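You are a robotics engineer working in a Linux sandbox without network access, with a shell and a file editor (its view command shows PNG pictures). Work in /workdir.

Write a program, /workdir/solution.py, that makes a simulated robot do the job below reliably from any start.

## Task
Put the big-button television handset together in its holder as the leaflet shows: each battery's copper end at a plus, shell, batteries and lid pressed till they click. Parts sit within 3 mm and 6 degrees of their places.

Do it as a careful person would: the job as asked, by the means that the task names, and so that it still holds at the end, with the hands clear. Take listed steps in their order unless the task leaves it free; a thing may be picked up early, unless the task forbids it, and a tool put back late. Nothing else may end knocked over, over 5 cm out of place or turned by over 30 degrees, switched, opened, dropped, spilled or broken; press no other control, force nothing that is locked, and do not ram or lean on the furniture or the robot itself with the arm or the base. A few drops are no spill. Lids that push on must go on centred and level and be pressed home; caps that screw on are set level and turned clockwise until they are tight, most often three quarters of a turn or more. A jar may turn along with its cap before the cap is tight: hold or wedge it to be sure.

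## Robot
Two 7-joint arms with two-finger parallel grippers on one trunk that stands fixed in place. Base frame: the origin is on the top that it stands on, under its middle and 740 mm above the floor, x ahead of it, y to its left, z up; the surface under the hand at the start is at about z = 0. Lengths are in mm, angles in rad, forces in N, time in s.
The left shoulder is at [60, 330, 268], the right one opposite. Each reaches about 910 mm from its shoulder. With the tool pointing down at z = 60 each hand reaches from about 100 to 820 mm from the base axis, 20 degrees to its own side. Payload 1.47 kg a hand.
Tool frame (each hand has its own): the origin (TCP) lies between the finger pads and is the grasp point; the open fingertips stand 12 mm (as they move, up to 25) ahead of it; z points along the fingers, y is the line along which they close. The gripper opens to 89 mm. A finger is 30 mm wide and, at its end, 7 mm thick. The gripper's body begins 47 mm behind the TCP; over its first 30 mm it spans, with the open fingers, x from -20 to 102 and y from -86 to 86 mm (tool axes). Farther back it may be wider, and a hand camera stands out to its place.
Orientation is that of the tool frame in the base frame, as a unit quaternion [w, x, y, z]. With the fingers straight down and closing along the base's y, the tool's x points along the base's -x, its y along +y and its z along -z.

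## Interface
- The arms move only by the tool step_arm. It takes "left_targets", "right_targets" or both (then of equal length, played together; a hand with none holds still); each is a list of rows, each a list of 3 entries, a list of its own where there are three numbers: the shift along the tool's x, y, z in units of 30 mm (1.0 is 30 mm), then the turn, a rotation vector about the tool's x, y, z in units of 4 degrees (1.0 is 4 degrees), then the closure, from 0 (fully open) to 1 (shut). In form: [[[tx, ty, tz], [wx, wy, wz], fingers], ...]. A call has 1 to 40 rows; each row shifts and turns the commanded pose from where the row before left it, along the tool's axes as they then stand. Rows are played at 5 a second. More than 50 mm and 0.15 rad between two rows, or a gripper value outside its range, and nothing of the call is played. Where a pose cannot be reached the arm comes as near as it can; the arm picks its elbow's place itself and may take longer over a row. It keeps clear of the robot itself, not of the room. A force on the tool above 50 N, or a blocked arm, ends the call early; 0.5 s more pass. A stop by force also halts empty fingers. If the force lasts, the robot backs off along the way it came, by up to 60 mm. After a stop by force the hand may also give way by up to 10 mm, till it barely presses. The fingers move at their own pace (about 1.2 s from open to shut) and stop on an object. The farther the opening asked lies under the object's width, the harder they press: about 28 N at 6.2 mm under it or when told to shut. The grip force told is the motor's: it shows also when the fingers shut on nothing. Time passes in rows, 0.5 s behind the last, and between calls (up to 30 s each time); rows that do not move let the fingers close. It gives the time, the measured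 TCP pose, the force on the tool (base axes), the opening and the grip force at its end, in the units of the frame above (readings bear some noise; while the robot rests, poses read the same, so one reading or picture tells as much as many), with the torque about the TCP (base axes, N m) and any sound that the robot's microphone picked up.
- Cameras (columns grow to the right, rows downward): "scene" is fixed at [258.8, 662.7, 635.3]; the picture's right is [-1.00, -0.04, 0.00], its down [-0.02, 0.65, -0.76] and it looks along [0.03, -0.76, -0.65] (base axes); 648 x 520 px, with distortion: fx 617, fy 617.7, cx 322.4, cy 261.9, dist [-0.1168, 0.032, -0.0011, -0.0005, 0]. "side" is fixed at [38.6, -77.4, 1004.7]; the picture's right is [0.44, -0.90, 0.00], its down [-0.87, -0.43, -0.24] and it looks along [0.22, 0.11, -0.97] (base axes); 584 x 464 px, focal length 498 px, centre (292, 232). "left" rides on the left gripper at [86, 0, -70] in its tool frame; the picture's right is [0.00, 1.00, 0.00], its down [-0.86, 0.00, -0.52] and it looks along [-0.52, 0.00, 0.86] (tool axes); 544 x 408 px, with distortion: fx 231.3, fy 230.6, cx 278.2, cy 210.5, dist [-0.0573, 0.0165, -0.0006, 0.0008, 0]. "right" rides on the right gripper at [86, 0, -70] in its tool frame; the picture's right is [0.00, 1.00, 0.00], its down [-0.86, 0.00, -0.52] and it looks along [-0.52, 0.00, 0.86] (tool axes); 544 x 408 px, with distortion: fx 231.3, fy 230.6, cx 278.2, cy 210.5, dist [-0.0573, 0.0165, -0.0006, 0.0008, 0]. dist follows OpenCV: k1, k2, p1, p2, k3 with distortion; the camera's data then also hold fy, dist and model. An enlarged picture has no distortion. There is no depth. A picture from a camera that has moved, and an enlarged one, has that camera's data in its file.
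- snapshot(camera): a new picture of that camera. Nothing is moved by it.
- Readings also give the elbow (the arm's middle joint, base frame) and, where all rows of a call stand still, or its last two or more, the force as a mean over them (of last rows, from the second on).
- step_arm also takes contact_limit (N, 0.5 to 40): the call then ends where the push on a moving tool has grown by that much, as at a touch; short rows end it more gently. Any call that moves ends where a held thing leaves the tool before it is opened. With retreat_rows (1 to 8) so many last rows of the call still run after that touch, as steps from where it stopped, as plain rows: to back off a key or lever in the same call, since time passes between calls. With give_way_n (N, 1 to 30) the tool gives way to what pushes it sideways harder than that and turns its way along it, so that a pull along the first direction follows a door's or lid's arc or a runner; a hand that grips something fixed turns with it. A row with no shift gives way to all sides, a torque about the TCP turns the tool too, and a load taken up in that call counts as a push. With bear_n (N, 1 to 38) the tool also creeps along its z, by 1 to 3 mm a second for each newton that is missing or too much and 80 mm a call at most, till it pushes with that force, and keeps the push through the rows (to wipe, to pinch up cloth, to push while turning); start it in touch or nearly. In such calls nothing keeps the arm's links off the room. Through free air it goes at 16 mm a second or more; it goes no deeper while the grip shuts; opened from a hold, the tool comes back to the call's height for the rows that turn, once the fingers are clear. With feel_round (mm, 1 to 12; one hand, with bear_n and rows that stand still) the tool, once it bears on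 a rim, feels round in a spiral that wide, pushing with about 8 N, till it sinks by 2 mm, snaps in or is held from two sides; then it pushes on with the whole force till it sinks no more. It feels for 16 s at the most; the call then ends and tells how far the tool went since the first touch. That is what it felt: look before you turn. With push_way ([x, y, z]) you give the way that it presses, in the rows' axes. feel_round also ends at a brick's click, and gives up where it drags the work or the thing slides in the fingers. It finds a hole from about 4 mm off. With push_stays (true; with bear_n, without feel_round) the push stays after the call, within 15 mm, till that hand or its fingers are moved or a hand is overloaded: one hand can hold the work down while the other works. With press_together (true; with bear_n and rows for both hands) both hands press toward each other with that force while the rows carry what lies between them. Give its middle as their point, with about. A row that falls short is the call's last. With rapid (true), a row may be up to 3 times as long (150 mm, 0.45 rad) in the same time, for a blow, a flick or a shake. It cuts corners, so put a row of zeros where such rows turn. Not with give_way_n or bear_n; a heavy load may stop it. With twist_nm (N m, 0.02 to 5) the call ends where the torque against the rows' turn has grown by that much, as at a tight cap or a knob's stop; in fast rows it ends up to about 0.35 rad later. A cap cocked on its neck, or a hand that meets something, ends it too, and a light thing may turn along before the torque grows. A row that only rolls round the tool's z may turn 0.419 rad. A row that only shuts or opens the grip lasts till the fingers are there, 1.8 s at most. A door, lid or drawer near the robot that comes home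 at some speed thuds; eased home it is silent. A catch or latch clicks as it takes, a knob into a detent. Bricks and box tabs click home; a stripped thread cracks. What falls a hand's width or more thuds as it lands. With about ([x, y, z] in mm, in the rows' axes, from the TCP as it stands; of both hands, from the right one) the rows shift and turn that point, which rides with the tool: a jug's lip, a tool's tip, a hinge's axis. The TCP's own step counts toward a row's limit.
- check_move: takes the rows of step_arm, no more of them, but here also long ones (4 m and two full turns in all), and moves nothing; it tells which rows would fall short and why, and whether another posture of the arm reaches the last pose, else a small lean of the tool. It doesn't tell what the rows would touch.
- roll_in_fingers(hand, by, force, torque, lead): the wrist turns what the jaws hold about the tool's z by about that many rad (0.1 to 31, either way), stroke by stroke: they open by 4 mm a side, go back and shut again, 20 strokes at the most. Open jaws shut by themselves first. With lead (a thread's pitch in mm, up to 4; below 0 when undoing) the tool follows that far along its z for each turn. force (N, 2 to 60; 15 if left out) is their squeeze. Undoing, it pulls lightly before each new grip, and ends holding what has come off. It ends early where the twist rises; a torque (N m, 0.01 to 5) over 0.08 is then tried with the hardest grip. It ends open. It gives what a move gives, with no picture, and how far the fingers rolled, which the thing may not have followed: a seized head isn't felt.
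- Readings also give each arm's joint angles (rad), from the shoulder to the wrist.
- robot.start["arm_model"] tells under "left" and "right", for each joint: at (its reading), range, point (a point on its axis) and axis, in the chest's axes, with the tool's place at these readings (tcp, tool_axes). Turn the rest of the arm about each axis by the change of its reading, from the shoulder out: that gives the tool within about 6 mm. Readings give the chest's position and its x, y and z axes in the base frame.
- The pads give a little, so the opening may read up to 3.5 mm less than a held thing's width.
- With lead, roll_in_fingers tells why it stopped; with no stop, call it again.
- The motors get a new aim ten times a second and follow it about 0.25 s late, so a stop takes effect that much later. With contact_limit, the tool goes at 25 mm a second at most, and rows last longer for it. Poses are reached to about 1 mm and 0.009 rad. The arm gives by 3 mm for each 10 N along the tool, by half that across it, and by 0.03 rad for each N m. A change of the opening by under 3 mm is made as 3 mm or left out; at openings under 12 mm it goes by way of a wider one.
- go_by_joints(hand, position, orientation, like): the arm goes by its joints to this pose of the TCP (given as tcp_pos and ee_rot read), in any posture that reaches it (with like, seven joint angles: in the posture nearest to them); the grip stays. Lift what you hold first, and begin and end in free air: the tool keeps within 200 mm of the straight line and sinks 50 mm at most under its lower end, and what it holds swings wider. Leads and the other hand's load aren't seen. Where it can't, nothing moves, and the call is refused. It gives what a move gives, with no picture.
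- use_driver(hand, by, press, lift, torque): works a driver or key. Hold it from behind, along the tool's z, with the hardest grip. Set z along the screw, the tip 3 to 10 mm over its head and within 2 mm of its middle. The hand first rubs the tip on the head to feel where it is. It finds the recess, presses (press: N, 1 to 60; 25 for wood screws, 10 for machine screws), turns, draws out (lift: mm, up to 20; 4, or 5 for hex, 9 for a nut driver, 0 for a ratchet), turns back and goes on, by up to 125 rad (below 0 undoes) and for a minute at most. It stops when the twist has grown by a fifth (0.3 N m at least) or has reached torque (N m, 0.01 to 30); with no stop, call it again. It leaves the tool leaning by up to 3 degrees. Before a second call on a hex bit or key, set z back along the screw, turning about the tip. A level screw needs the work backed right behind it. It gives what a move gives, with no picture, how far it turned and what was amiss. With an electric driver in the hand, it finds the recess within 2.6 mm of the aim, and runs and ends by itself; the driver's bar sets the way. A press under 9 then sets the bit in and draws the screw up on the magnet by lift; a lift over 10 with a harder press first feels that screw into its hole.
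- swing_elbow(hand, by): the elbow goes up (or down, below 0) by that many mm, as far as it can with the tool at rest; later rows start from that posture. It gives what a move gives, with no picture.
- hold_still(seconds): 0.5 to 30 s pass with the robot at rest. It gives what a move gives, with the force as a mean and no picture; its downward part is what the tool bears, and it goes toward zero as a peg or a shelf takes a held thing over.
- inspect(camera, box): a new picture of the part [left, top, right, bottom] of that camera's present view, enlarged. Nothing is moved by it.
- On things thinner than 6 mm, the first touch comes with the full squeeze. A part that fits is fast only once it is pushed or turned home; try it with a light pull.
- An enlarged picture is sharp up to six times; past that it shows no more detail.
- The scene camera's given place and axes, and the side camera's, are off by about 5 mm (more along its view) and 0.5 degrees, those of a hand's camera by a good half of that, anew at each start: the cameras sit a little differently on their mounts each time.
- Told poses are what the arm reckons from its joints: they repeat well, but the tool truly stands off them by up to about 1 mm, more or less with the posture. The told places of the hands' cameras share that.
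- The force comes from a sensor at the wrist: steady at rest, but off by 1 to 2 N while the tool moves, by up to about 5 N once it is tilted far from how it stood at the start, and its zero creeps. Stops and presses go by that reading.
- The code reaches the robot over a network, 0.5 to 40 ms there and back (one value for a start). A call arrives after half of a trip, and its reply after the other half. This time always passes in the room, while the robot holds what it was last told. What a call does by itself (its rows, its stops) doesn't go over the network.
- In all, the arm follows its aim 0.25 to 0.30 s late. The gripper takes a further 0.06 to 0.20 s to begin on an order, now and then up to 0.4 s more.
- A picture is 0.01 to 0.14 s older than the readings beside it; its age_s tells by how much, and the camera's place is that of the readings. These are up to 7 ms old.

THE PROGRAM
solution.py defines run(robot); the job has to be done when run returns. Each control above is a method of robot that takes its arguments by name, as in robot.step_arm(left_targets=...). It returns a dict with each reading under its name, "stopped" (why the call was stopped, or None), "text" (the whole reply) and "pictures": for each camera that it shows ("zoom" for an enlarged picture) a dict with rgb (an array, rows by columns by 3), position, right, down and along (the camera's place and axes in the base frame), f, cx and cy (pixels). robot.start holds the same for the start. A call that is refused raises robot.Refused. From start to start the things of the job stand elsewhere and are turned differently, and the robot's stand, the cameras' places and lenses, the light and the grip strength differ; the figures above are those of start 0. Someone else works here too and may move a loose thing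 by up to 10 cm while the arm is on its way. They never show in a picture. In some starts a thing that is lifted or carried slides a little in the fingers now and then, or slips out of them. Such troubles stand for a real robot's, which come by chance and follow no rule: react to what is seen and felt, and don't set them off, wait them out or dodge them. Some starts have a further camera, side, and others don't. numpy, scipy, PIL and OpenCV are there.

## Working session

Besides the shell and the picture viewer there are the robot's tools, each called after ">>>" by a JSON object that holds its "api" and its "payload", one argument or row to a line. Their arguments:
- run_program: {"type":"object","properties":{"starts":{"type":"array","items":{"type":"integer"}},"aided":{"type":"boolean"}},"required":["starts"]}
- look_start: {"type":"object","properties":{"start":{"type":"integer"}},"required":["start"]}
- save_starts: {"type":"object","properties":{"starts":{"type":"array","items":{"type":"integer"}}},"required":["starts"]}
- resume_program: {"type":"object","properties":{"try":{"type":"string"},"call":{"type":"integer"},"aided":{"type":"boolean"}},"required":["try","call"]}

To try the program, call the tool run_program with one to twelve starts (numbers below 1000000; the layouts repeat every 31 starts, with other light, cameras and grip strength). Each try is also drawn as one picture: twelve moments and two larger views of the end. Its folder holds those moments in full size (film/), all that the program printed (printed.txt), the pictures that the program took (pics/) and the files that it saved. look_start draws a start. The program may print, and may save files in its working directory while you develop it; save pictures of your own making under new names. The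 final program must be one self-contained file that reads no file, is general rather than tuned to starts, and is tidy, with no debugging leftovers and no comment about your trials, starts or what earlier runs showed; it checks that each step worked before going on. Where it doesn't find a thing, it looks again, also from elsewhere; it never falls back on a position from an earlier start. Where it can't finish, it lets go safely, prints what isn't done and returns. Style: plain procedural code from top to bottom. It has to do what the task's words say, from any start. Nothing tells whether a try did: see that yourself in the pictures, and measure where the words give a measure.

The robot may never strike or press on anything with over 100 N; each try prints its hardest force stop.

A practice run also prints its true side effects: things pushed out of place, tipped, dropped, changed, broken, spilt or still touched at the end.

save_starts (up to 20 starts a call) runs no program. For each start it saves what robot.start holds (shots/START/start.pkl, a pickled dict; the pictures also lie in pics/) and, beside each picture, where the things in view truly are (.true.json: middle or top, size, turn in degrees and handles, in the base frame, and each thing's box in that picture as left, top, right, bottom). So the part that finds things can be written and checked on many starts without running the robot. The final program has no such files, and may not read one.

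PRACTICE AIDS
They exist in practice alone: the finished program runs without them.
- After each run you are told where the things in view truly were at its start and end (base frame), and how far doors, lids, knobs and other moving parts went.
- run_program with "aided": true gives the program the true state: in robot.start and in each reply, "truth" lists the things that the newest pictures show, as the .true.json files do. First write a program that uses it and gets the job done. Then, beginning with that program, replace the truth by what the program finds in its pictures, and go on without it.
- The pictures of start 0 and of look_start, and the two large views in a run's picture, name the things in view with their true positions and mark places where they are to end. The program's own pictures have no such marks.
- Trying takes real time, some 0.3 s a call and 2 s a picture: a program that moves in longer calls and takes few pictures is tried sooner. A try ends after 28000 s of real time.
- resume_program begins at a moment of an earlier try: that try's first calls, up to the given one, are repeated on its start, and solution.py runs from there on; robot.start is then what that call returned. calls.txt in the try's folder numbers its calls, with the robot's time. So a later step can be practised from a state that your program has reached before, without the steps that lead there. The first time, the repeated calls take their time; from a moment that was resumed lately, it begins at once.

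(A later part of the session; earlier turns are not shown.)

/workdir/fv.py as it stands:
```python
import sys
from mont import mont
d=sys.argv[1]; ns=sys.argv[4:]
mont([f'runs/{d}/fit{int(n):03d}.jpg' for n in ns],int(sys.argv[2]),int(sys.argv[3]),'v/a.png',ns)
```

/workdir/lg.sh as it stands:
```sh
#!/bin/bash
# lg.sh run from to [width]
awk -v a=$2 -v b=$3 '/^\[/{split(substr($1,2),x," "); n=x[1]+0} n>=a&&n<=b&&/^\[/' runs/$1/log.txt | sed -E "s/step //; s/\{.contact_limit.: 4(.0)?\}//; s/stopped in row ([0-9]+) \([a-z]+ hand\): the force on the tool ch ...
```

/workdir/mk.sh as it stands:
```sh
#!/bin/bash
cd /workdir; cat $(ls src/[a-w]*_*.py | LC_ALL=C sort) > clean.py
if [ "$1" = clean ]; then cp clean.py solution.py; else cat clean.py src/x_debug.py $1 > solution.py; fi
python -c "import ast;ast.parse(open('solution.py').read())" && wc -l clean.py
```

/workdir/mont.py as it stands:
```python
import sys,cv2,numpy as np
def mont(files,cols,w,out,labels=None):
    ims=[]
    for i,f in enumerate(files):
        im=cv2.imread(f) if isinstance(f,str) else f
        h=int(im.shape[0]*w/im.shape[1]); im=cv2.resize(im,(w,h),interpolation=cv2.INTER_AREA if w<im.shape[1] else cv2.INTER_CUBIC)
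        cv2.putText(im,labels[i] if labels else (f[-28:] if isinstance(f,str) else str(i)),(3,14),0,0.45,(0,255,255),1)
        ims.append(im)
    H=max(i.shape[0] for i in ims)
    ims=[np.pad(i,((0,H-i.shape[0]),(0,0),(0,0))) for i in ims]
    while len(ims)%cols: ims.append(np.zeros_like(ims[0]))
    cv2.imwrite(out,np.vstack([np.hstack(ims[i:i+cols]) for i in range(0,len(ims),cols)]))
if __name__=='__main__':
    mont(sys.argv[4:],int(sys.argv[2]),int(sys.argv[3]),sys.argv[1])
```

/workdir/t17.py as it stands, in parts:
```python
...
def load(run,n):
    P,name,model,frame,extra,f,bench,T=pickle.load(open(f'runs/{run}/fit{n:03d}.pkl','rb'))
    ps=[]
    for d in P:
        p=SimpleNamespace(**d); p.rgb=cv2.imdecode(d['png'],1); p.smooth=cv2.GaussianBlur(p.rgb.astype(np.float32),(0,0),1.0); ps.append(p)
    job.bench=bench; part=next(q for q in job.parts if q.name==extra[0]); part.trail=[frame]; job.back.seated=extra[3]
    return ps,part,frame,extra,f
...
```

```bash
cd /workdir; ls shots/23 shots/23/pics; python - <<'E'
import json,glob
for f in glob.glob('shots/23/pics/*scene*.true.json'):
    j=json.load(open(f))
    s=json.dumps(j); print(s[:3000])
E
```

```text
shots/23:
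pics
start.pkl

shots/23/pics:
000_left.json
000_left.png
000_left.true.json
000_right.json
000_right.png
000_right.true.json
000_scene.json
000_scene.png
000_scene.true.json
000_side.json
000_side.png
000_side.true.json
{"time_s": 0.0, "things": [{"name": "round button", "centre": [513.0, -188.0, 8.0], "size": [18.0, 18.0, 15.0], "yaw": 78.0, "tilt": 0, "foot_top_z": [0.0, 15.0], "box": [394, 227, 402, 236]}, {"name": "rocker button", "centre": [305.0, -398.0, 8.0], "size": [30.0, 15.0, 15.0], "yaw": 174.0, "tilt": 0, "foot_top_z": [0.0, 15.0], "box": [247, 252, 263, 264]}, {"name": "rocker button", "centre": [488.0, -109.0, 8.0], "size": [30.0, 15.0, 15.0], "yaw": -38.0, "tilt": 0, "foot_top_z": [0.0, 15.0], "box": [396, 202, 409, 213]}, {"name": "big round button", "centre": [373.0, -303.0, 8.0], "size": [28.0, 28.0, 15.0], "yaw": -65.0, "tilt": 0, "foot_top_z": [0.0, 15.0], "box": [303, 236, 317, 247]}, {"name": "square button", "centre": [355.0, -161.0, 8.0], "size": [16.0, 16.0, 15.0], "yaw": 94.0, "tilt": 0, "foot_top_z": [0.0, 15.0], "box": [332, 196, 342, 204]}, {"name": "square button", "centre": [361.0, -357.0, 8.0], "size": [16.0, 16.0, 15.0], "yaw": -175.0, "tilt": 0, "foot_top_z": [0.0, 15.0], "box": [285, 251, 296, 260]}, {"name": "square button", "centre": [318.0, -312.0, 8.0], "size": [16.0, 16.0, 15.0], "yaw": -2.0, "tilt": 0, "foot_top_z": [0.0, 15.0], "box": [279, 230, 291, 240]}, {"name": "square button", "centre": [446.0, -181.0, 8.0], "size": [16.0, 16.0, 15.0], "yaw": -32.0, "tilt": 0, "foot_top_z": [0.0, 15.0], "box": [365, 215, 376, 223]}, {"name": "circuit board", "centre": [651.0, -276.0, 17.0], "size": [184.0, 48.0, 10.0], "yaw": -47.0, "tilt": 0, "foot_top_z": [12.0, 23.0], "box": [417, 246, 478, 321]}, {"name": "handset back shell", "centre":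 [420.0, -479.0, 10.0], "size": [196.0, 56.0, 20.0], "yaw": -156.0, "tilt": 0, "foot_top_z": [0.0, 20.0], "box": [224, 287, 338, 326]}, {"name": "copper-ended battery", "centre": [560.0, -654.0, 5.0], "size": [44.0, 10.0, 10.0], "yaw": 128.0, "tilt": 0, "foot_top_z": [0.0, 10.0], "box": [292, 405, 301, 434]}, {"name": "copper-ended battery", "centre": [745.0, -541.0, 5.0], "size": [44.0, 10.0, 10.0], "yaw": 141.0, "tilt": 0, "foot_top_z": [0.0, 10.0], "box": [428, 403, 448, 430]}, {"name": "battery lid", "centre": [717.0, -445.0, 18.0], "size": [55.0, 45.0, 8.0], "yaw": -49.0, "tilt": 0, "foot_top_z": [14.0, 22.0], "box": [428, 342, 466, 375]}, {"name": "handset front shell", "centre": [562.0, -343.0, 24.0], "size": [196.0, 56.0, 19.0], "yaw": -45.0, "tilt": 0, "foot_top_z": [14.0, 33.0], "box": [358, 246, 421, 328]}, {"name": "handset leaflet", "centre": [767.0, -189.0, 133.0], "size": [420.0, 193.0, 265.0], "yaw": -44.0, "tilt": 0, "foot_top_z": [0.0, 265.0], "box": [427, 95, 655, 382]}, {"name": "battery rest", "centre": [679.0, -478.0, 9.0], "size": [76.0, 170.0, 18.0], "yaw": -49.0, "tilt": 0, "foot_top_z": [0.0, 18.0], "box": [359, 341, 474, 399]}]}
```

View /workdir/runs/027_start23/film.png

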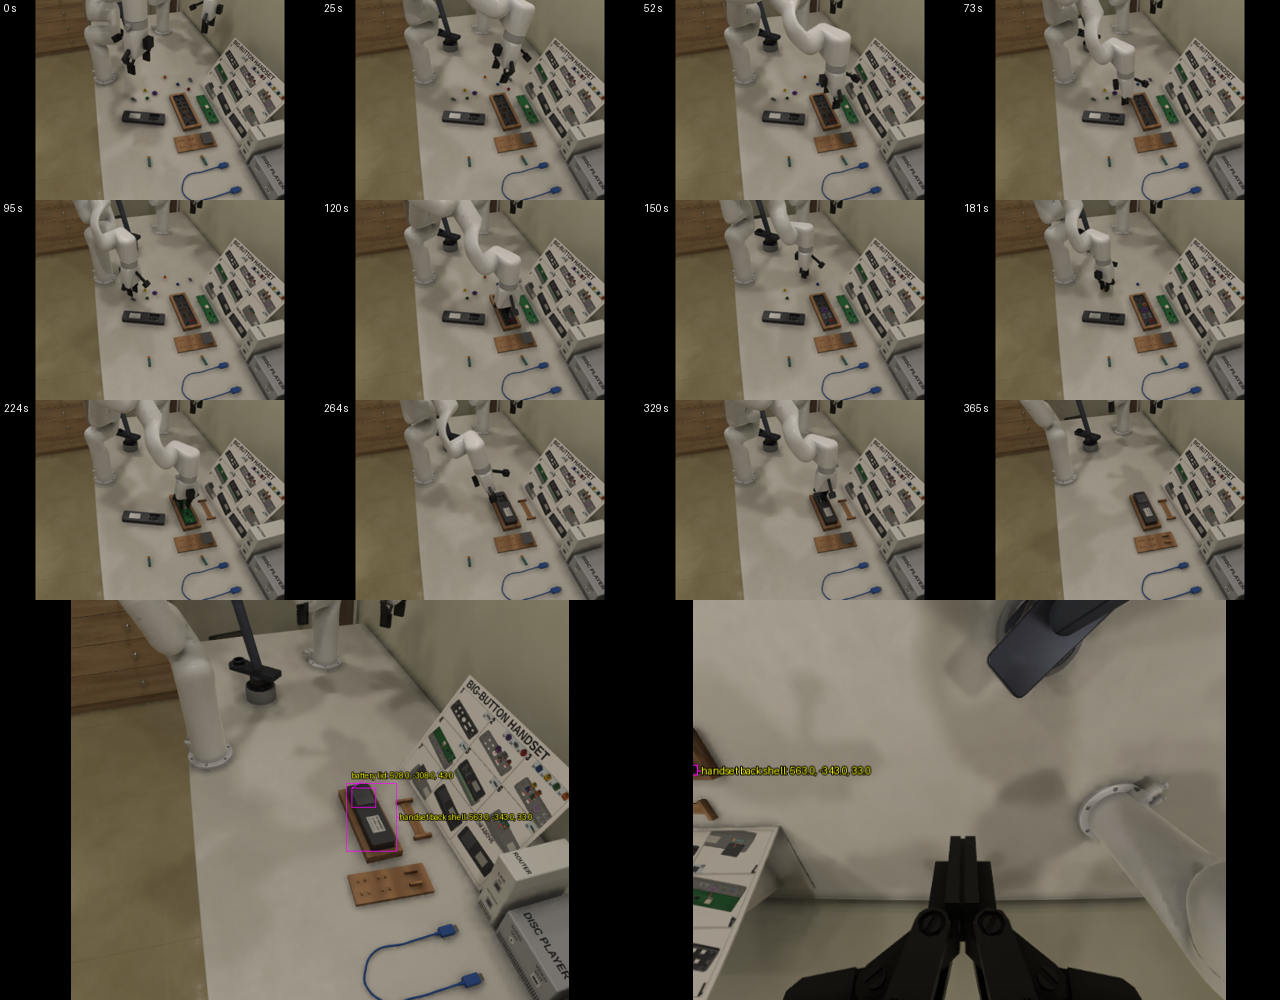

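```bash
cd /workdir; cat > solution.py <<'E'
def run(robot):
    robot.hold_still(seconds=0.5)
E
sed -n '220,232p' runs/027_start23/calls.txt | cut -c1-150
```

```text
220 248.3 s step_arm
221 248.3 s inspect
222 248.3 s inspect
223 250.2 s step_arm
224 251.2 s step_arm
225 253.3 s step_arm
226 255.5 s step_arm
227 257.6 s step_arm
228 259.0 s step_arm
229 259.1 s check_move
230 263.0 s step_arm
231 263.1 s inspect
232 263.6 s check_move
```

>>> {"api": "resume_program", "payload": {
  "try": "027_start23",
  "call": 222
}}

```text
start 23: the program ran to its end; ended at 249 s after 1 calls; force stops 0; side effects: none; picture: runs/028_start23/film.png
truly, at the start (base frame, mm): round button middle [513.0, -188.0, 8.0], turned 78.0 degrees; rocker button middle [305.0, -398.0, 8.0], turned 174.0 degrees; rocker button middle [488.0, -109.0, 8.0], turned -38.0 degrees; big round button middle [373.0, -303.0, 8.0], turned -65.0 degrees; square button middle [355.0, -161.0, 8.0], turned 94.0 degrees; square button middle [361.0, -357.0, 8.0], turned -175.0 degrees; square button middle [318.0, -312.0, 8.0], turned -2.0 degrees; square button middle [446.0, -181.0, 8.0], turned -32.0 degrees; circuit board middle [651.0, -276.0, 17.0], turned -47.0 degrees; handset back shell middle [420.0, -479.0, 10.0], turned -156.0 degrees; copper-ended battery middle [560.0, -654.0, 5.0], turned 128.0 degrees; copper-ended battery middle [745.0, -541.0, 5.0], turned 141.0 degrees; battery lid middle [717.0, -445.0, 18.0], turned -49.0 degrees; handset front shell middle [562.0, -343.0, 24.0], turned -45.0 degrees; handset leaflet middle [767.0, -189.0, 133.0], turned -44.0 degrees; battery rest middle [679.0, -478.0, 9.0], turned -49.0 degrees
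truly, at the end (base frame, mm): round button middle [622.0, -386.0, 19.0], turned 61.0 degrees; rocker button middle [599.0, -361.0, 19.0], turned 136.0 degrees; rocker button middle [581.0, -379.0, 19.0], turned -44.0 degrees; big round button middle [563.0, -343.0, 19.0], turned -43.0 degrees; square button middle [549.0, -312.0, 19.0], turned 45.0 degrees; square button middle [532.0, -330.0, 19.0], turned -135.0 degrees; square button middle [530.0, -292.0, 19.0], turned -45.0 degrees; square button middle [512.0, -310.0, 19.0], turned -45.0 degrees; circuit board middle [562.0, -342.0, 32.0], turned -45.0 degrees; handset back shell middle [562.0, -342.0, 34.0], turned -45.0 degrees; copper-ended battery middle [560.0, -654.0, 5.0], turned 128.0 degrees; copper-ended battery middle [745.0, -541.0, 5.0], turned 141.0 degrees; battery lid middle [717.0, -445.0, 18.0], turned -49.0 degrees; handset front shell middle [562.0, -342.0, 24.0], turned -45.0 degrees; ribbed rest middle [651.0, -276.0, 6.0], turned -47.0 degrees; battery rest middle [679.0, -478.0, 9.0], turned -49.0 degrees
```

>>> {"api": "resume_program", "payload": {
  "try": "027_start23",
  "call": 229
}}

```text
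start 23: the program ran to its end; ended at 260 s after 1 calls; force stops 0; side effects: none; picture: runs/029_start23/film.png
truly, at the start (base frame, mm): round button middle [513.0, -188.0, 8.0], turned 78.0 degrees; rocker button middle [305.0, -398.0, 8.0], turned 174.0 degrees; rocker button middle [488.0, -109.0, 8.0], turned -38.0 degrees; big round button middle [373.0, -303.0, 8.0], turned -65.0 degrees; square button middle [355.0, -161.0, 8.0], turned 94.0 degrees; square button middle [361.0, -357.0, 8.0], turned -175.0 degrees; square button middle [318.0, -312.0, 8.0], turned -2.0 degrees; square button middle [446.0, -181.0, 8.0], turned -32.0 degrees; circuit board middle [651.0, -276.0, 17.0], turned -47.0 degrees; handset back shell middle [420.0, -479.0, 10.0], turned -156.0 degrees; copper-ended battery middle [560.0, -654.0, 5.0], turned 128.0 degrees; copper-ended battery middle [745.0, -541.0, 5.0], turned 141.0 degrees; battery lid middle [717.0, -445.0, 18.0], turned -49.0 degrees; handset front shell middle [562.0, -343.0, 24.0], turned -45.0 degrees; handset leaflet middle [767.0, -189.0, 133.0], turned -44.0 degrees; battery rest middle [679.0, -478.0, 9.0], turned -49.0 degrees
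truly, at the end (base frame, mm): handset back shell middle [562.0, -342.0, 33.0], turned -45.0 degrees; copper-ended battery middle [560.0, -654.0, 5.0], turned 128.0 degrees; copper-ended battery middle [745.0, -541.0, 5.0], turned 141.0 degrees; battery lid middle [717.0, -445.0, 18.0], turned -49.0 degrees; handset front shell middle [562.0, -342.0, 24.0], turned -45.0 degrees; ribbed rest middle [651.0, -276.0, 6.0], turned -47.0 degrees; battery rest middle [679.0, -478.0, 9.0], turned -49.0 degrees; handset leaflet middle [767.0, -189.0, 133.0], turned -44.0 degrees; video plug middle [821.0, -527.0, 6.0], turned -45.0 degrees; router middle [928.0, -399.0, 80.0], turned -45.0 degrees; video lead middle [777.0, -645.0, 3.0]; video plug middle [894.0, -601.0, 6.0], turned -45.0 degrees
```

>>> {"api": "resume_program", "payload": {
  "try": "027_start23",
  "call": 204
}}

```text
start 23: the program ran to its end; ended at 228 s after 1 calls; force stops 0; side effects: none; picture: runs/030_start23/film.png
truly, at the start (base frame, mm): round button middle [513.0, -188.0, 8.0], turned 78.0 degrees; rocker button middle [305.0, -398.0, 8.0], turned 174.0 degrees; rocker button middle [488.0, -109.0, 8.0], turned -38.0 degrees; big round button middle [373.0, -303.0, 8.0], turned -65.0 degrees; square button middle [355.0, -161.0, 8.0], turned 94.0 degrees; square button middle [361.0, -357.0, 8.0], turned -175.0 degrees; square button middle [318.0, -312.0, 8.0], turned -2.0 degrees; square button middle [446.0, -181.0, 8.0], turned -32.0 degrees; circuit board middle [651.0, -276.0, 17.0], turned -47.0 degrees; handset back shell middle [420.0, -479.0, 10.0], turned -156.0 degrees; copper-ended battery middle [560.0, -654.0, 5.0], turned 128.0 degrees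; copper-ended battery middle [745.0, -541.0, 5.0], turned 141.0 degrees; battery lid middle [717.0, -445.0, 18.0], turned -49.0 degrees; handset front shell middle [562.0, -343.0, 24.0], turned -45.0 degrees; handset leaflet middle [767.0, -189.0, 133.0], turned -44.0 degrees; battery rest middle [679.0, -478.0, 9.0], turned -49.0 degrees
truly, at the end (base frame, mm): round button middle [621.0, -387.0, 19.0], turned 44.0 degrees; rocker button middle [599.0, -363.0, 19.0], turned 134.0 degrees; rocker button middle [581.0, -380.0, 19.0], turned -46.0 degrees; big round button middle [564.0, -344.0, 19.0], turned -46.0 degrees; square button middle [550.0, -313.0, 19.0], turned 45.0 degrees; square button middle [532.0, -330.0, 19.0], turned -135.0 degrees; square button middle [530.0, -293.0, 19.0], turned -44.0 degrees; square button middle [512.0, -310.0, 19.0], turned -45.0 degrees; circuit board middle [562.0, -342.0, 32.0], turned -45.0 degrees; handset back shell middle [420.0, -479.0, 10.0], turned -156.0 degrees; copper-ended battery middle [560.0, -654.0, 5.0], turned 128.0 degrees; copper-ended battery middle [745.0, -541.0, 5.0], turned 141.0 degrees; battery lid middle [717.0, -445.0, 18.0], turned -49.0 degrees; handset front shell middle [562.0, -343.0, 24.0], turned -45.0 degrees; ribbed rest middle [651.0, -276.0, 6.0], turned -47.0 degrees; battery rest middle [679.0, -478.0, 9.0], turned -49.0 degrees
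```

```bash
cd /workdir; rm -f v/a.png; python fv.py 027_start23 1 1400 76 78 79
```

```text
(no output)
```

View /workdir/v/a.png

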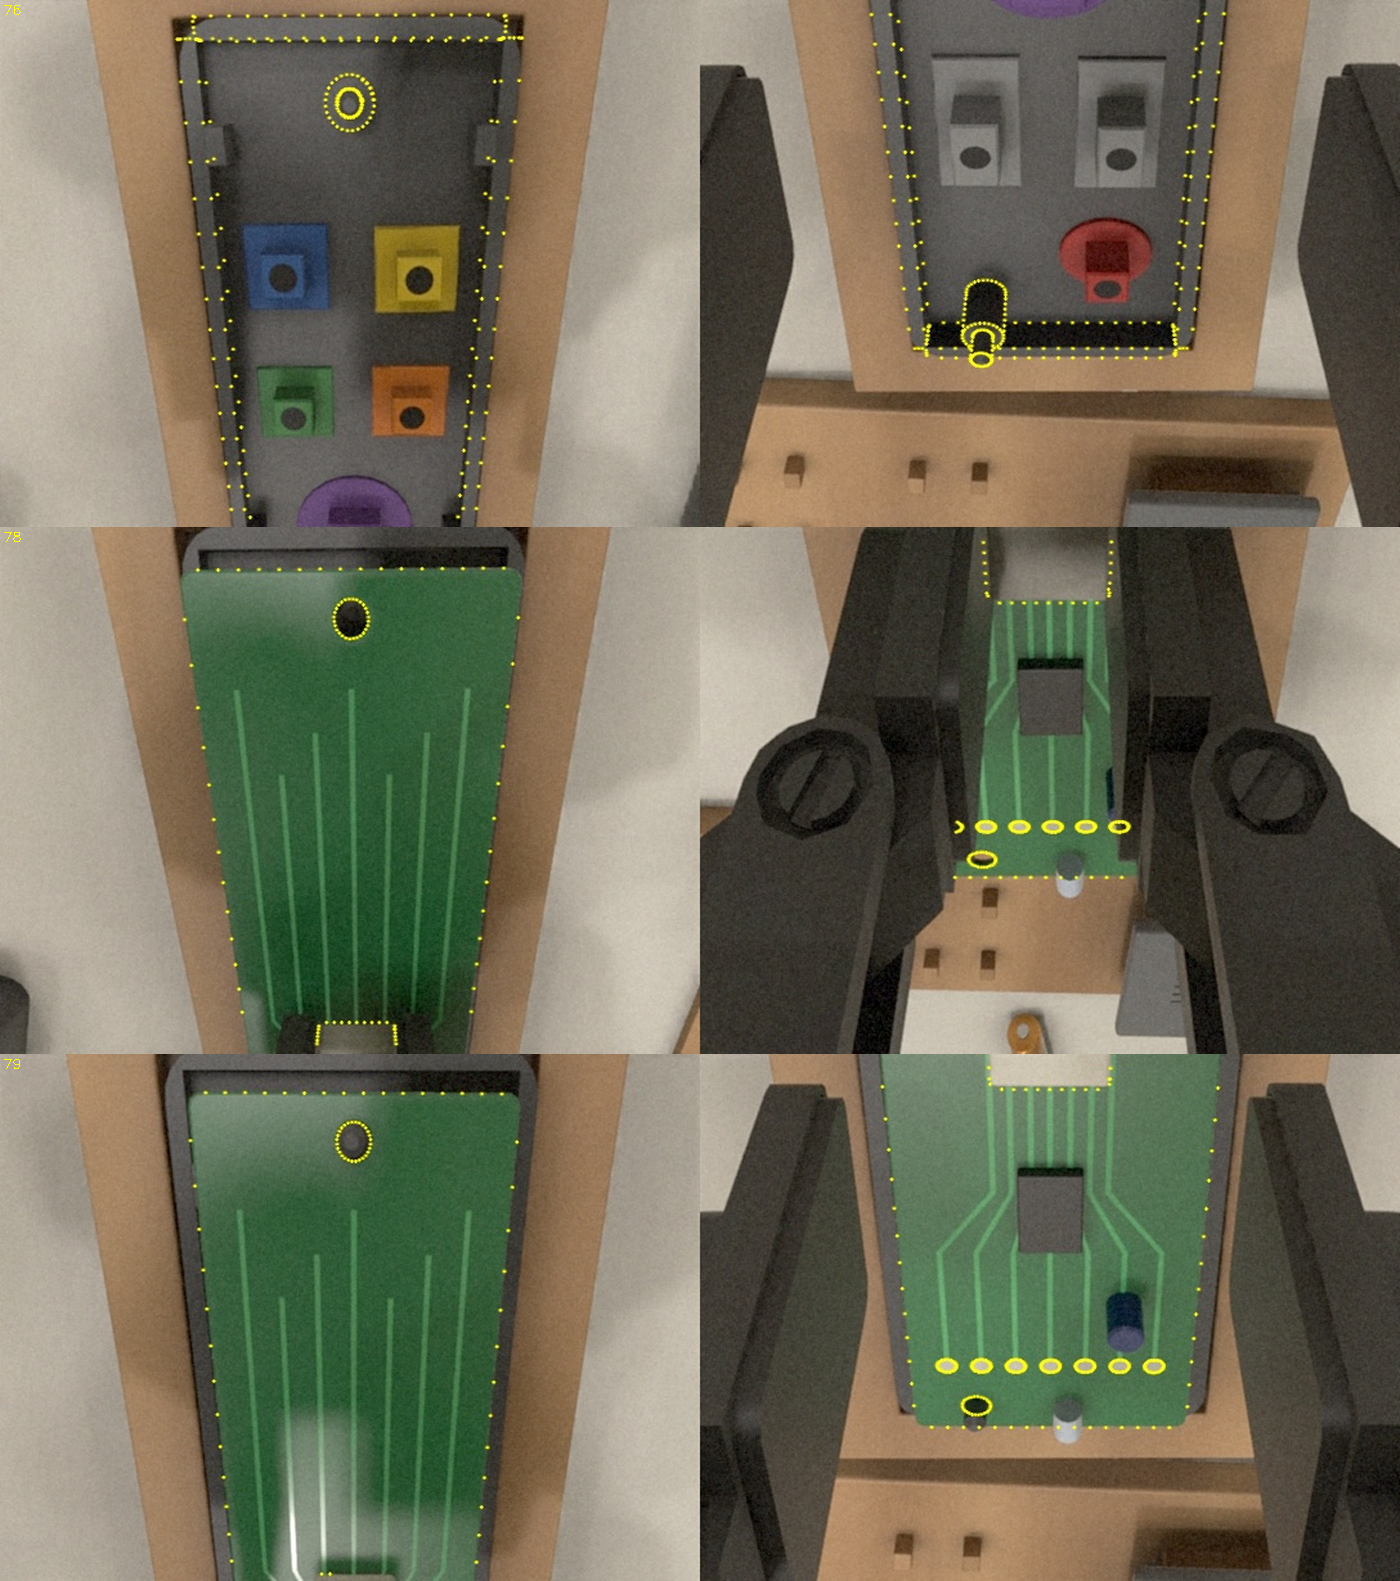

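```bash
cd /workdir; ./mk.sh drop_o.py
```

```text
1255 clean.py
```

>>> {"api": "run_program", "payload": {
  "starts": [32,36,39,48]
}}

```text
start 32: the program ran to its end; ended at 732 s after 510 calls; force stops 0; side effects: none; picture: runs/031_start32/film.png
truly, at the start (base frame, mm): round button middle [410.0, 248.0, 8.0], turned -117.0 degrees; rocker button middle [245.0, 257.0, 8.0], turned -148.0 degrees; rocker button middle [300.0, 310.0, 8.0], turned 121.0 degrees; big round button middle [244.0, 161.0, 8.0], turned -111.0 degrees; square button middle [464.0, 381.0, 8.0], turned 116.0 degrees; square button middle [359.0, 202.0, 8.0], turned -145.0 degrees; square button middle [472.0, 194.0, 8.0], turned 67.0 degrees; square button middle [423.0, 163.0, 8.0], turned -39.0 degrees; circuit board middle [452.0, 35.0, 17.0], turned -90.0 degrees; handset back shell middle [127.0, 144.0, 10.0], turned -77.0 degrees; copper-ended battery middle [311.0, -144.0, 13.0], turned -106.0 degrees; copper-ended battery middle [266.0, -57.0, 5.0], turned 157.0 degrees; battery lid middle [416.0, -174.0, 18.0], turned -106.0 degrees; handset leaflet middle [610.0, 55.0, 133.0], turned -90.0 degrees; ribbed rest middle [452.0, 35.0, 6.0], turned -90.0 degrees; handset front shell middle [355.0, 60.0, 24.0], turned -90.0 degrees
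truly, at the end (base frame, mm): round button middle [366.0, -13.0, 19.0], turned 175.0 degrees; rocker button middle [342.0, 20.0, 19.0], turned 90.0 degrees; rocker button middle [368.0, 20.0, 19.0], turned 90.0 degrees; big round button middle [355.0, 58.0, 19.0], turned -91.0 degrees; square button middle [368.0, 90.0, 19.0], turned 90.0 degrees; square button middle [343.0, 90.0, 19.0], turned 180.0 degrees; square button middle [368.0, 118.0, 19.0], turned 89.0 degrees; square button middle [343.0, 118.0, 19.0], turned -90.0 degrees; circuit board middle [355.0, 60.0, 32.0], turned -90.0 degrees; handset back shell middle [355.0, 60.0, 33.0], turned -90.0 degrees; copper-ended battery middle [363.0, 109.0, 37.0], turned 90.0 degrees; copper-ended battery middle [348.0, 109.0, 37.0], turned -90.0 degrees; battery lid middle [356.0, 109.0, 43.0], turned -90.0 degrees
| cirboa 194: down show down | bacshe 252: down show | firbat 302: down show down | secbat 363: down show down | batlid 415: down show gras down lowe down lowe down The handset is put together.

start 36: the program ran to its end; ended at 659 s after 488 calls; force stops 0; side effects: none; picture: runs/031_start36/film.png
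truly, at the start (base frame, mm): round button middle [469.0, 128.0, 8.0], turned 22.0 degrees; rocker button middle [301.0, 256.0, 8.0], turned -100.0 degrees; rocker button middle [412.0, 170.0, 8.0], turned -113.0 degrees; big round button middle [326.0, 131.0, 8.0], turned -78.0 degrees; square button middle [526.0, 174.0, 8.0], turned 92.0 degrees; square button middle [281.0, 123.0, 8.0], turned 178.0 degrees; square button middle [368.0, 245.0, 8.0], turned 16.0 degrees; square button middle [402.0, 120.0, 8.0], turned 109.0 degrees; circuit board middle [458.0, -19.0, 17.0], turned -91.0 degrees; handset back shell middle [158.0, 20.0, 10.0], turned 82.0 degrees; copper-ended battery middle [230.0, -254.0, 13.0], turned -88.0 degrees; copper-ended battery middle [297.0, -264.0, 13.0], turned -82.0 degrees; battery lid middle [361.0, -256.0, 18.0], turned -82.0 degrees; handset front shell middle [355.0, -40.0, 24.0], turned -90.0 degrees; handset leaflet middle [609.0, -66.0, 133.0], turned -88.0 degrees; ribbed rest middle [458.0, -19.0, 6.0], turned -91.0 degrees
truly, at the end (base frame, mm): round button middle [367.0, -114.0, 19.0], turned 5.0 degrees; rocker button middle [368.0, -81.0, 19.0], turned -89.0 degrees; rocker button middle [343.0, -80.0, 19.0], turned -89.0 degrees; big round button middle [356.0, -42.0, 19.0], turned -88.0 degrees; square button middle [368.0, -10.0, 19.0], turned 90.0 degrees; square button middle [343.0, -10.0, 19.0], turned 180.0 degrees; square button middle [368.0, 18.0, 19.0], turned 0.0 degrees; square button middle [343.0, 18.0, 19.0], turned 90.0 degrees; circuit board middle [356.0, -40.0, 32.0], turned -90.0 degrees; handset back shell middle [355.0, -41.0, 33.0], turned -90.0 degrees; copper-ended battery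 middle [348.0, 8.0, 37.0], turned -90.0 degrees; copper-ended battery middle [363.0, 8.0, 37.0], turned 90.0 degrees; battery lid middle [356.0, 8.0, 43.0], turned -90.0 degrees; network plug middle [410.0, -523.0, 7.0], turned -90.0 degrees; video lead middle [293.0, -405.0, 3.0]
loca | cirboa 197: down show down | bacshe 253: down show down gras down | firbat 342: down show down | secbat 393: down show down | batlid 444: down show down The handset is put together.

start 39: the program ran to its end; ended at 600 s after 501 calls; force stops 0; side effects: none; picture: runs/031_start39/film.png
truly, at the start (base frame, mm): round button middle [477.0, 231.0, 8.0], turned -91.0 degrees; rocker button middle [221.0, 202.0, 8.0], turned -123.0 degrees; rocker button middle [265.0, 279.0, 8.0], turned -64.0 degrees; big round button middle [242.0, 142.0, 8.0], turned -58.0 degrees; square button middle [426.0, 262.0, 8.0], turned -82.0 degrees; square button middle [283.0, 66.0, 8.0], turned -39.0 degrees; square button middle [397.0, 219.0, 8.0], turned -52.0 degrees; square button middle [318.0, 229.0, 8.0], turned 37.0 degrees; circuit board middle [445.0, 47.0, 17.0], turned -91.0 degrees; handset back shell middle [139.0, 91.0, 10.0], turned -93.0 degrees; copper-ended battery middle [257.0, -49.0, 5.0], turned 151.0 degrees; copper-ended battery middle [364.0, -165.0, 13.0], turned -83.0 degrees; battery lid middle [428.0, -157.0, 18.0], turned -83.0 degrees; handset front shell middle [355.0, 60.0, 24.0], turned -90.0 degrees; ribbed rest middle [445.0, 47.0, 6.0], turned -91.0 degrees; battery rest middle [378.0, -163.0, 9.0], turned -83.0 degrees
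truly, at the end (base frame, mm): round button middle [366.0, -14.0, 19.0], turned -90.0 degrees; rocker button middle [343.0, 20.0, 19.0], turned -89.0 degrees; rocker button middle [368.0, 19.0, 19.0], turned -90.0 degrees; big round button middle [356.0, 58.0, 19.0], turned -90.0 degrees; square button middle [368.0, 89.0, 19.0], turned -91.0 degrees; square button middle [343.0, 90.0, 19.0], turned 1.0 degrees; square button middle [368.0, 117.0, 19.0], turned -90.0 degrees; square button middle [343.0, 118.0, 19.0], turned 0.0 degrees; circuit board middle [356.0, 60.0, 32.0], turned -90.0 degrees; handset back shell middle [278.0, 70.0, 10.0], turned -87.0 degrees; copper-ended battery middle [257.0, -49.0, 5.0], turned 151.0 degrees; copper-ended battery middle [364.0, -165.0, 13.0], turned -83.0 degrees; battery lid middle [428.0, -157.0, 18.0], turned -83.0 degrees
| cirboa 184: down show | bacshe 228: down show gras gras gras gras gras gras gras gras gras gras gras gras gras gras gras Stopped: the back shell would not go in. Not fitted: back shell, first battery, second battery, battery lid

start 48: the program ran to its end; ended at 537 s after 421 calls; force stops 0; side effects: none; picture: runs/031_start48/film.png
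truly, at the start (base frame, mm): round button middle [526.0, -213.0, 8.0], turned 22.0 degrees; rocker button middle [353.0, -247.0, 8.0], turned -101.0 degrees; rocker button middle [435.0, -68.0, 8.0], turned -83.0 degrees; big round button middle [431.0, -232.0, 8.0], turned -40.0 degrees; square button middle [432.0, -144.0, 8.0], turned -3.0 degrees; square button middle [426.0, -302.0, 8.0], turned -175.0 degrees; square button middle [324.0, -182.0, 8.0], turned -128.0 degrees; square button middle [548.0, -181.0, 8.0], turned -31.0 degrees; circuit board middle [638.0, -288.0, 17.0], turned -48.0 degrees; handset back shell middle [438.0, -461.0, 10.0], turned 162.0 degrees; copper-ended battery middle [590.0, -513.0, 5.0], turned -134.0 degrees; copper-ended battery middle [695.0, -521.0, 13.0], turned -32.0 degrees; battery lid middle [729.0, -466.0, 18.0], turned -32.0 degrees; handset leaflet middle [712.0, -135.0, 133.0], turned -47.0 degrees; handset front shell middle [562.0, -343.0, 24.0], turned -45.0 degrees; ribbed rest middle [638.0, -288.0, 6.0], turned -48.0 degrees
truly, at the end (base frame, mm): round button middle [623.0, -387.0, 19.0], turned -44.0 degrees; rocker button middle [600.0, -363.0, 19.0], turned -45.0 degrees; rocker button middle [583.0, -380.0, 19.0], turned -45.0 degrees; big round button middle [565.0, -344.0, 19.0], turned -45.0 degrees; square button middle [551.0, -313.0, 19.0], turned -45.0 degrees; square button middle [533.0, -331.0, 19.0], turned -135.0 degrees; square button middle [531.0, -294.0, 19.0], turned -135.0 degrees; square button middle [513.0, -311.0, 19.0], turned -44.0 degrees; circuit board middle [563.0, -343.0, 32.0], turned -45.0 degrees; handset back shell middle [563.0, -343.0, 33.0], turned -45.0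 degrees; copper-ended battery middle [523.0, -314.0, 37.0], turned -45.0 degrees; copper-ended battery middle [539.0, -319.0, 44.0], turned 96.0 degrees; battery lid middle [729.0, -466.0, 18.0], turned -32.0 degrees
| cirboa 166: down show | bacshe 209: down show gras gras gras down | firbat 331: down show down | secbat 384: down show Stopped: the second battery was not found. Not fitted: second battery, battery lid
```

```bash
cd /workdir; ./lg.sh 031_start39 228 300 150 | grep -v "set_opening\|slide/"; echo; ./lg.sh 031_start48 384 421 150 | grep -v "set_opening\|slide/"
```

```text
[228 248s] #### DROP back shell 83.42797288110296 (-10.69,-78.75,49.54 y-1.20 t0.1,-0.0)
[228 248s] GO FAILED left (0.79,0.50,69.60 y-179.98 t0.0,0.0) at (-6.18,-42.39,77.48 y179.67 t0.0,0.2) [ 0.7 -0.06 0.1 2.61 0.02 0.6 -0.78]
[233 254s] l go 3 (0.72,0.81,86.78 y179.67 t-0.2,-0.1) F [-0.1 0. 0.6] o 79.7 J0.7,0.0,0.1 
[235 254s] fit#90 shows_seated BACK 0.17 (1.50,-0.54,23.04 y0.35 t0.0,-0.0) d (0.73,-1.04,-0.02 y0.33 t0.0,-0.0)
[235 254s] !!!! FAILED shows_seated back shell
[237 258s] l go 14 (-6.68,-57.69,229.48 y89.88 t-0.2,-0.3) F [ 0. -0.1 0.4] o 88.3 J0.9,-0.4,-0.0 
[239 258s] fit#91 identify* BACK 0.98 (-9.93,-77.64,0.01 y2.57 t0.0,0.0) d (6.16,-0.83,-0.07 y-177.12 t0.0,0.0)
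[241 262s] l go 4 (-12.38,-22.39,158.18 y92.44 t14.9,-0.1) F [0.2 0.2 0.2] o 88.3 J0.8,-0.1,-0.1 
[242 262s] fit#92 identify* BACK 0.97 (-10.03,-77.53,0.04 y2.56 t0.0,0.0) d (-0.09,0.11,0.03 y-0.01 t0.0,-0.0)
[243 262s] ==== plan back shell left 180 (0, 0, 0) (-10.03,-77.53,0.04 y2.56 t0.0,0.0)
[244 269s] l go 14 (0.92,0.51,86.88 y179.83 t-0.2,0.0) F [-0.1 -0.1 0.5] o 59.7 J0.8,0.0,-0.0 
[246 269s] fit#93 measure_base shell 0.50 (1.00,0.59,0.07 y-0.01 t0.0,-0.0) d (0.23,0.10,0.01 y-0.03 t-0.0,-0.0)
[247 271s] l go 4 (-10.58,-77.79,63.88 y-177.41 t0.3,-0.2) F [0. 0. 0.6] o 75.6 J0.8,-0.1,0.1 
[249 271s] fit#94 locate BACK 0.90 (-10.34,-77.16,0.02 y2.63 t0.1,-0.0) d (-0.29,0.38,-0.02 y0.07 t0.1,-0.0)
[250 273s] l creep/grasp 13 (-10.48,-77.19,39.78 y-177.41 t0.0,-0.2) F [-0.2 0.4 1.8] o 69.7 J0.8,-0.0,0.1 TOUCH 9
[250 273s] !!!! FAILED grasp back shell
[254 279s] l go 15 (-10.38,-17.49,220.68 y-89.91 t-15.3,-0.1) F [-0.1 0.6 0.1] o 88.8 J0.6,-0.1,0.1 
[256 279s] fit#95 identify* BACK 0.86 (-9.67,-76.80,-0.03 y2.41 t0.0,0.0) d (3.47,1.90,-0.11 y-177.61 t0.0,0.0)
[258 284s] l go 3 (-10.68,-55.79,166.48 y-87.48 t-15.1,-0.1) F [-0.1 0.4 0.6] o 88.8 J0.6,-0.2,0.1 
[259 284s] fit#96 identify* BACK 0.89 (-10.17,-76.86,-0.02 y2.44 t0.0,0.0) d (-0.50,-0.05,0.01 y0.02 t-0.0,0.0)
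[260 284s] ==== plan back shell left 180 (35, 11, 0) (-10.17,-76.86,-0.02 y2.44 t0.0,0.0)
[261 290s] l go 15 (1.62,1.31,86.68 y-179.93 t-0.0,0.3) F [0.2 0.1 0.5] o 59.7 J0.6,0.0,0.1 
[263 290s] fit#97 measure_base shell 0.50 (1.16,0.81,0.07 y0.04 t0.0,-0.0) d (0.16,0.21,0.00 y0.05 t-0.0,-0.0)
[264 293s] l go 7 (-13.48,-76.99,74.18 y-177.50 t35.0,-0.1) F [0. 0.1 0.5] o 75.6 J1.0,-0.2,-0.2 
[266 293s] fit#98 locate BACK 0.88 (-10.84,-77.46,0.10 y2.58 t0.0,0.0) d (-0.70,-0.57,0.12 y0.14 t-0.0,-0.0)
[267 296s] l creep/grasp 14 (-16.88,-77.49,44.38 y-177.68 t34.9,-0.1) F [-0.6 -0.1 1.6] o 69.7 J0.9,-0.1,-0.2 TOUCH 12
[267 296s] !!!! FAILED grasp back shell
[271 303s] l go 23 (-11.38,-17.79,221.28 y-89.75 t-15.3,0.2) F [0.1 0.3 0.4] o 88.3 J0.1,-0.1,0.6 
[273 303s] fit#99 identify* BACK 0.87 (-9.45,-77.03,-0.02 y2.40 t0.0,0.0) d (0.06,2.63,-0.10 y-177.71 t0.0,0.0)
[275 308s] l go 3 (-11.78,-55.89,166.68 y-87.72 t-15.1,-0.2) F [0. 0.3 0.4] o 88.3 J0.1,-0.2,0.6 
[276 308s] fit#100 identify* BACK 0.89 (-9.97,-77.00,-0.02 y2.43 t0.0,0.0) d (-0.52,0.05,0.00 y0.03 t-0.0,0.0)
[277 308s] ==== plan back shell left 180 (-35, -11, 0) (-9.97,-77.00,-0.02 y2.43 t0.0,0.0)
[278 315s] l go 15 (1.02,0.61,86.68 y-179.84 t0.2,0.0) F [-0.2 -0.1 0.6] o 59.7 J0.2,0.0,0.6 
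[280 315s] fit#101 measure_base shell 0.50 (0.93,0.49,0.08 y0.03 t0.0,-0.0) d (-0.23,-0.32,0.00 y-0.02 t-0.0,-0.0)
[281 317s] l go 7 (-6.28,-76.79,74.78 y-177.72 t-34.9,-0.0) F [-0.2 0.9 1.7] o 75.6 J0.4,0.3,0.7 
[283 317s] fit#102 locate BACK 0.99 (-10.06,-77.48,-0.16 y2.57 t0.2,-0.0) d (-0.11,-0.48,-0.13 y0.14 t0.2,-0.0)
[284 320s] l creep/grasp 14 (-3.48,-77.49,44.58 y-177.72 t-34.9,-0.0) F [-0.3 1. 2.7] o 69.7 J0.4,0.4,0.7 TOUCH 12
[284 320s] !!!! FAILED grasp back shell
[288 323s] swin l straighten/go/look_down 0 (-3.18,-77.29,74.38 y-177.62 t-35.0,0.0) F [-0.2 0.9 1.7] o 77.5 J0.7,0.3,0.3 {'hand': 'left', 'by': 300} 
[289 327s] l go 16 (-10.58,-18.39,222.28 y-89.65 t-14.9,0.1) F [0.1 0.3 0.5] o 88.8 J0.5,-0.1,0.2 
[291 327s] fit#103 identify* BACK 0.87 (-9.86,-76.94,-0.02 y2.46 t0.0,0.0) d (0.20,2.05,-0.10 y-177.47 t0.0,0.0)
[293 332s] l go 3 (-10.88,-55.39,167.08 y-87.35 t-15.2,-0.0) F [0.1 0.2 0.4] o 88.8 J0.5,-0.2,0.2 
[294 332s] fit#104 identify* BACK 0.89 (-10.05,-76.95,-0.02 y2.43 t0.0,0.0) d (-0.19,0.00,-0.00 y-0.02 t-0.0,0.0)
[295 332s] ==== plan back shell left 180 (-22, -11, 0) (-10.05,-76.95,-0.02 y2.43 t0.0,0.0)
[296 338s] l go 15 (0.42,0.11,86.08 y-179.84 t0.0,-0.2) F [0.1 0. 0.6] o 59.7 J0.6,0.0,0.2 
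[298 338s] fit#105 measure_base shell 0.50 (0.94,0.52,0.08 y0.05 t0.0,-0.0) d (0.00,0.03,0.01 y0.02 t-0.0,-0.0)
[299 340s] l go 6 (-11.98,-77.09,70.38 y-177.46 t-21.9,0.3) F [-0.2 0.3 1.4] o 75.6 J0.7,0.1,0.3 

[384 503s] #### DROP second battery 26.767399874641164 (-23.15,3.86,57.09 y164.47 t0.0,-0.0)
[384 503s] GO FAILED right (-48.62,7.75,74.26 y-89.59 t0.0,0.0) at (-48.64,8.80,73.85 y-89.99 t0.0,-0.1) [-0.16 0.26 0.22 2.21 -0.09 0.68 -0.66]
[389 509s] r go 2 (-48.99,7.18,92.55 y-89.48 t0.2,-0.1) F [ 0. 0.4 -0.3] o 68.0 J-0.2,0.2,0.2 
[390 509s] fit#117 shows_seated BATTERY 0.00 (-48.62,7.67,37.20 y-179.59 t-0.0,-0.0) d (0.00,0.00,0.00 y0.00 t0.0,-0.0)
[390 509s] !!!! FAILED shows_seated second battery
[392 510s] r go 4 (-17.09,27.04,172.15 y-89.69 t-15.0,0.1) F [-0.1 0.3 -0.2] o 88.8 J-0.1,0.3,0.2 
[395 514s] r go 13 (7.22,2.42,171.25 y179.79 t-15.0,0.1) F [ 0. 0.1 -0.3] o 88.8 J-0.1,0.3,0.0 
[398 517s] r go 13 (0.14,-39.15,241.25 y-89.81 t-14.9,0.0) F [ 0.2 0.6 -0.4] o 88.8 J-0.2,0.2,0.2 
[401 519s] r go 5 (0.37,9.99,249.55 y-89.96 t14.9,-0.0) F [-0.2 0.3 -0.6] o 88.8 J-0.2,-0.0,0.2 
[404 520s] r go 5 (-190.20,-4.30,254.35 y-89.84 t0.0,0.3) F [ 0.1 0.3 -0.3] o 88.8 J-0.1,-0.3,0.4 
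[407 523s] r go 9 (164.94,-104.34,248.95 y-120.20 t15.1,0.1) F [-0.1 0.4 -0.2] o 88.8 J-0.4,0.2,0.0 
[410 525s] r go 9 (-170.08,-88.95,242.05 y-89.79 t-14.9,0.2) F [0. 0.3 0. ] o 88.8 J-0.2,-0.4,0.3 
[413 527s] r go 6 (60.42,-138.81,240.85 y-89.81 t-14.9,0.0) F [ 0. 0.6 -0.1] o 88.8 J-0.3,0.1,0.1 
[416 530s] r go 9 (-200.29,80.35,250.35 y-89.93 t14.8,-0.2) F [-0.3 0. -0.2] o 88.8 J-0.0,-0.2,0.4 
[419 532s] r go 6 (0.51,15.50,254.55 y-90.10 t0.1,-0.3) F [-0.1 0.4 -0.3] o 88.8 J-0.2,0.1,0.2 
[421 537s] r go 24 (-549.00,-24.68,299.05 y90.11 t-0.1,-0.0) F [ 0.3 0.3 -0.6] o 88.8 J0.7,-0.4,0.5 
```

```bash
cd /workdir; ls runs/031_start48/pics | tail -12 | tr '\n' ' '; python - <<'E'
import cv2,glob,numpy as np
f=sorted(glob.glob('/workdir/runs/031_start48/pics/*_right.png'))[-10:-8]
print(f)
ims=[cv2.resize(cv2.imread(x)[60:300,130:420],None,fx=3,fy=3,interpolation=cv2.INTER_CUBIC) for x in f]
cv2.imwrite('/workdir/v/a.png',np.hstack(ims))
E
```

```text
447_right.json 447_right.png 450_right.json 450_right.png 453_right.json 453_right.png 456_right.json 456_right.png 459_right.json 459_right.png 462_right.json 462_right.png ['/workdir/runs/031_start48/pics/435_right.png', '/workdir/runs/031_start48/pics/438_right.png']
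```

View /workdir/v/a.png

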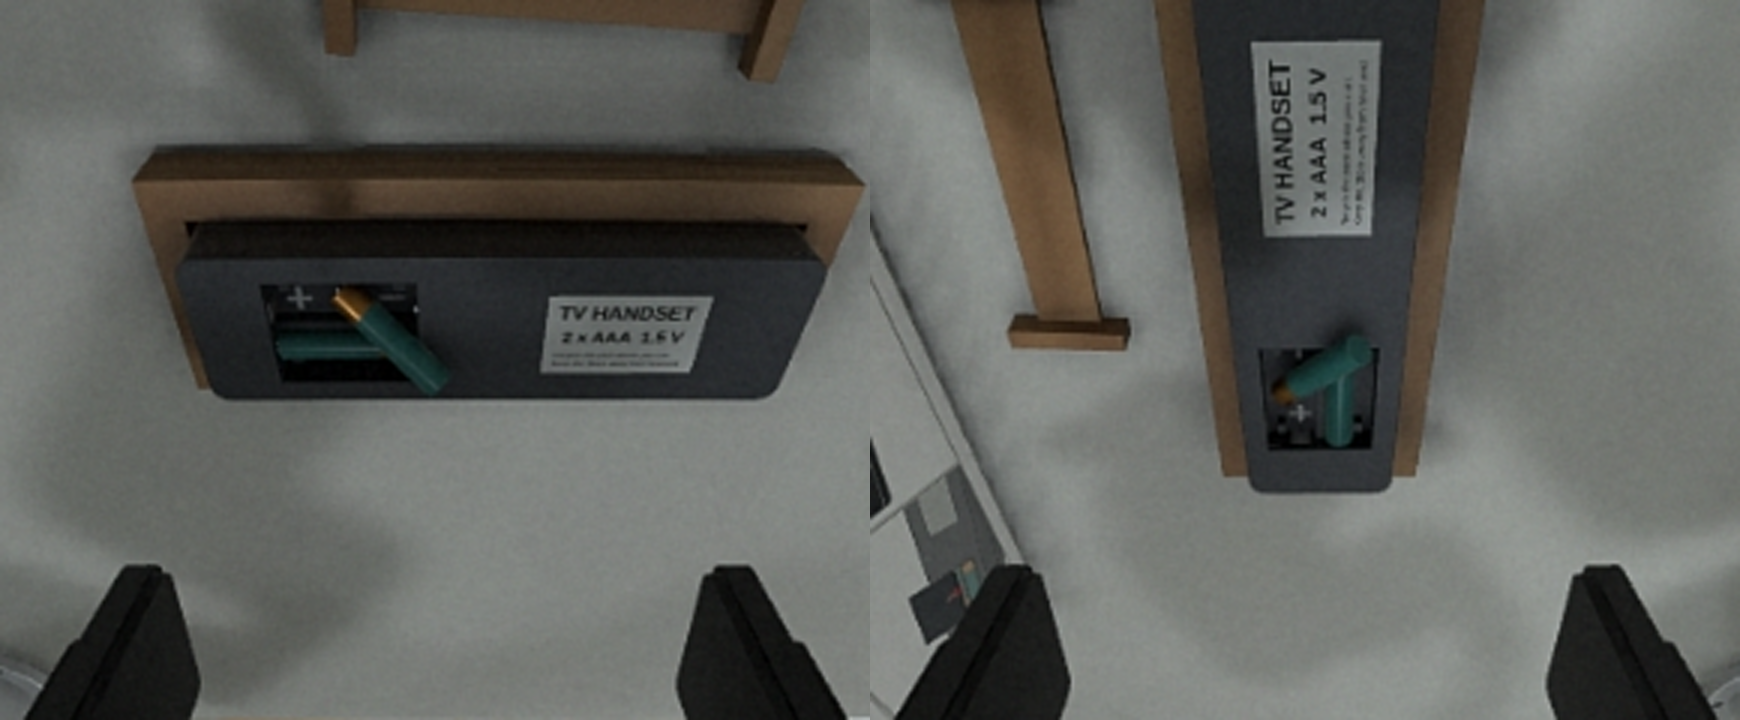

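```bash
cd /workdir; python - <<'E'
import cv2,glob,numpy as np
ims=[cv2.imread(f'/workdir/runs/{r}/plus.jpg') for r in ('027_start19','027_start27','027_start42','027_start18')]
ims=[cv2.resize((np.clip(i/255*2.2,0,1)**0.7*255).astype(np.uint8),None,fx=1.5,fy=1.5,interpolation=cv2.INTER_CUBIC) for i in ims]
cv2.imwrite('/workdir/v/a.png',np.vstack([np.hstack(ims[:2]),np.hstack(ims[2:])]))
E
```

```text
(no output)
```

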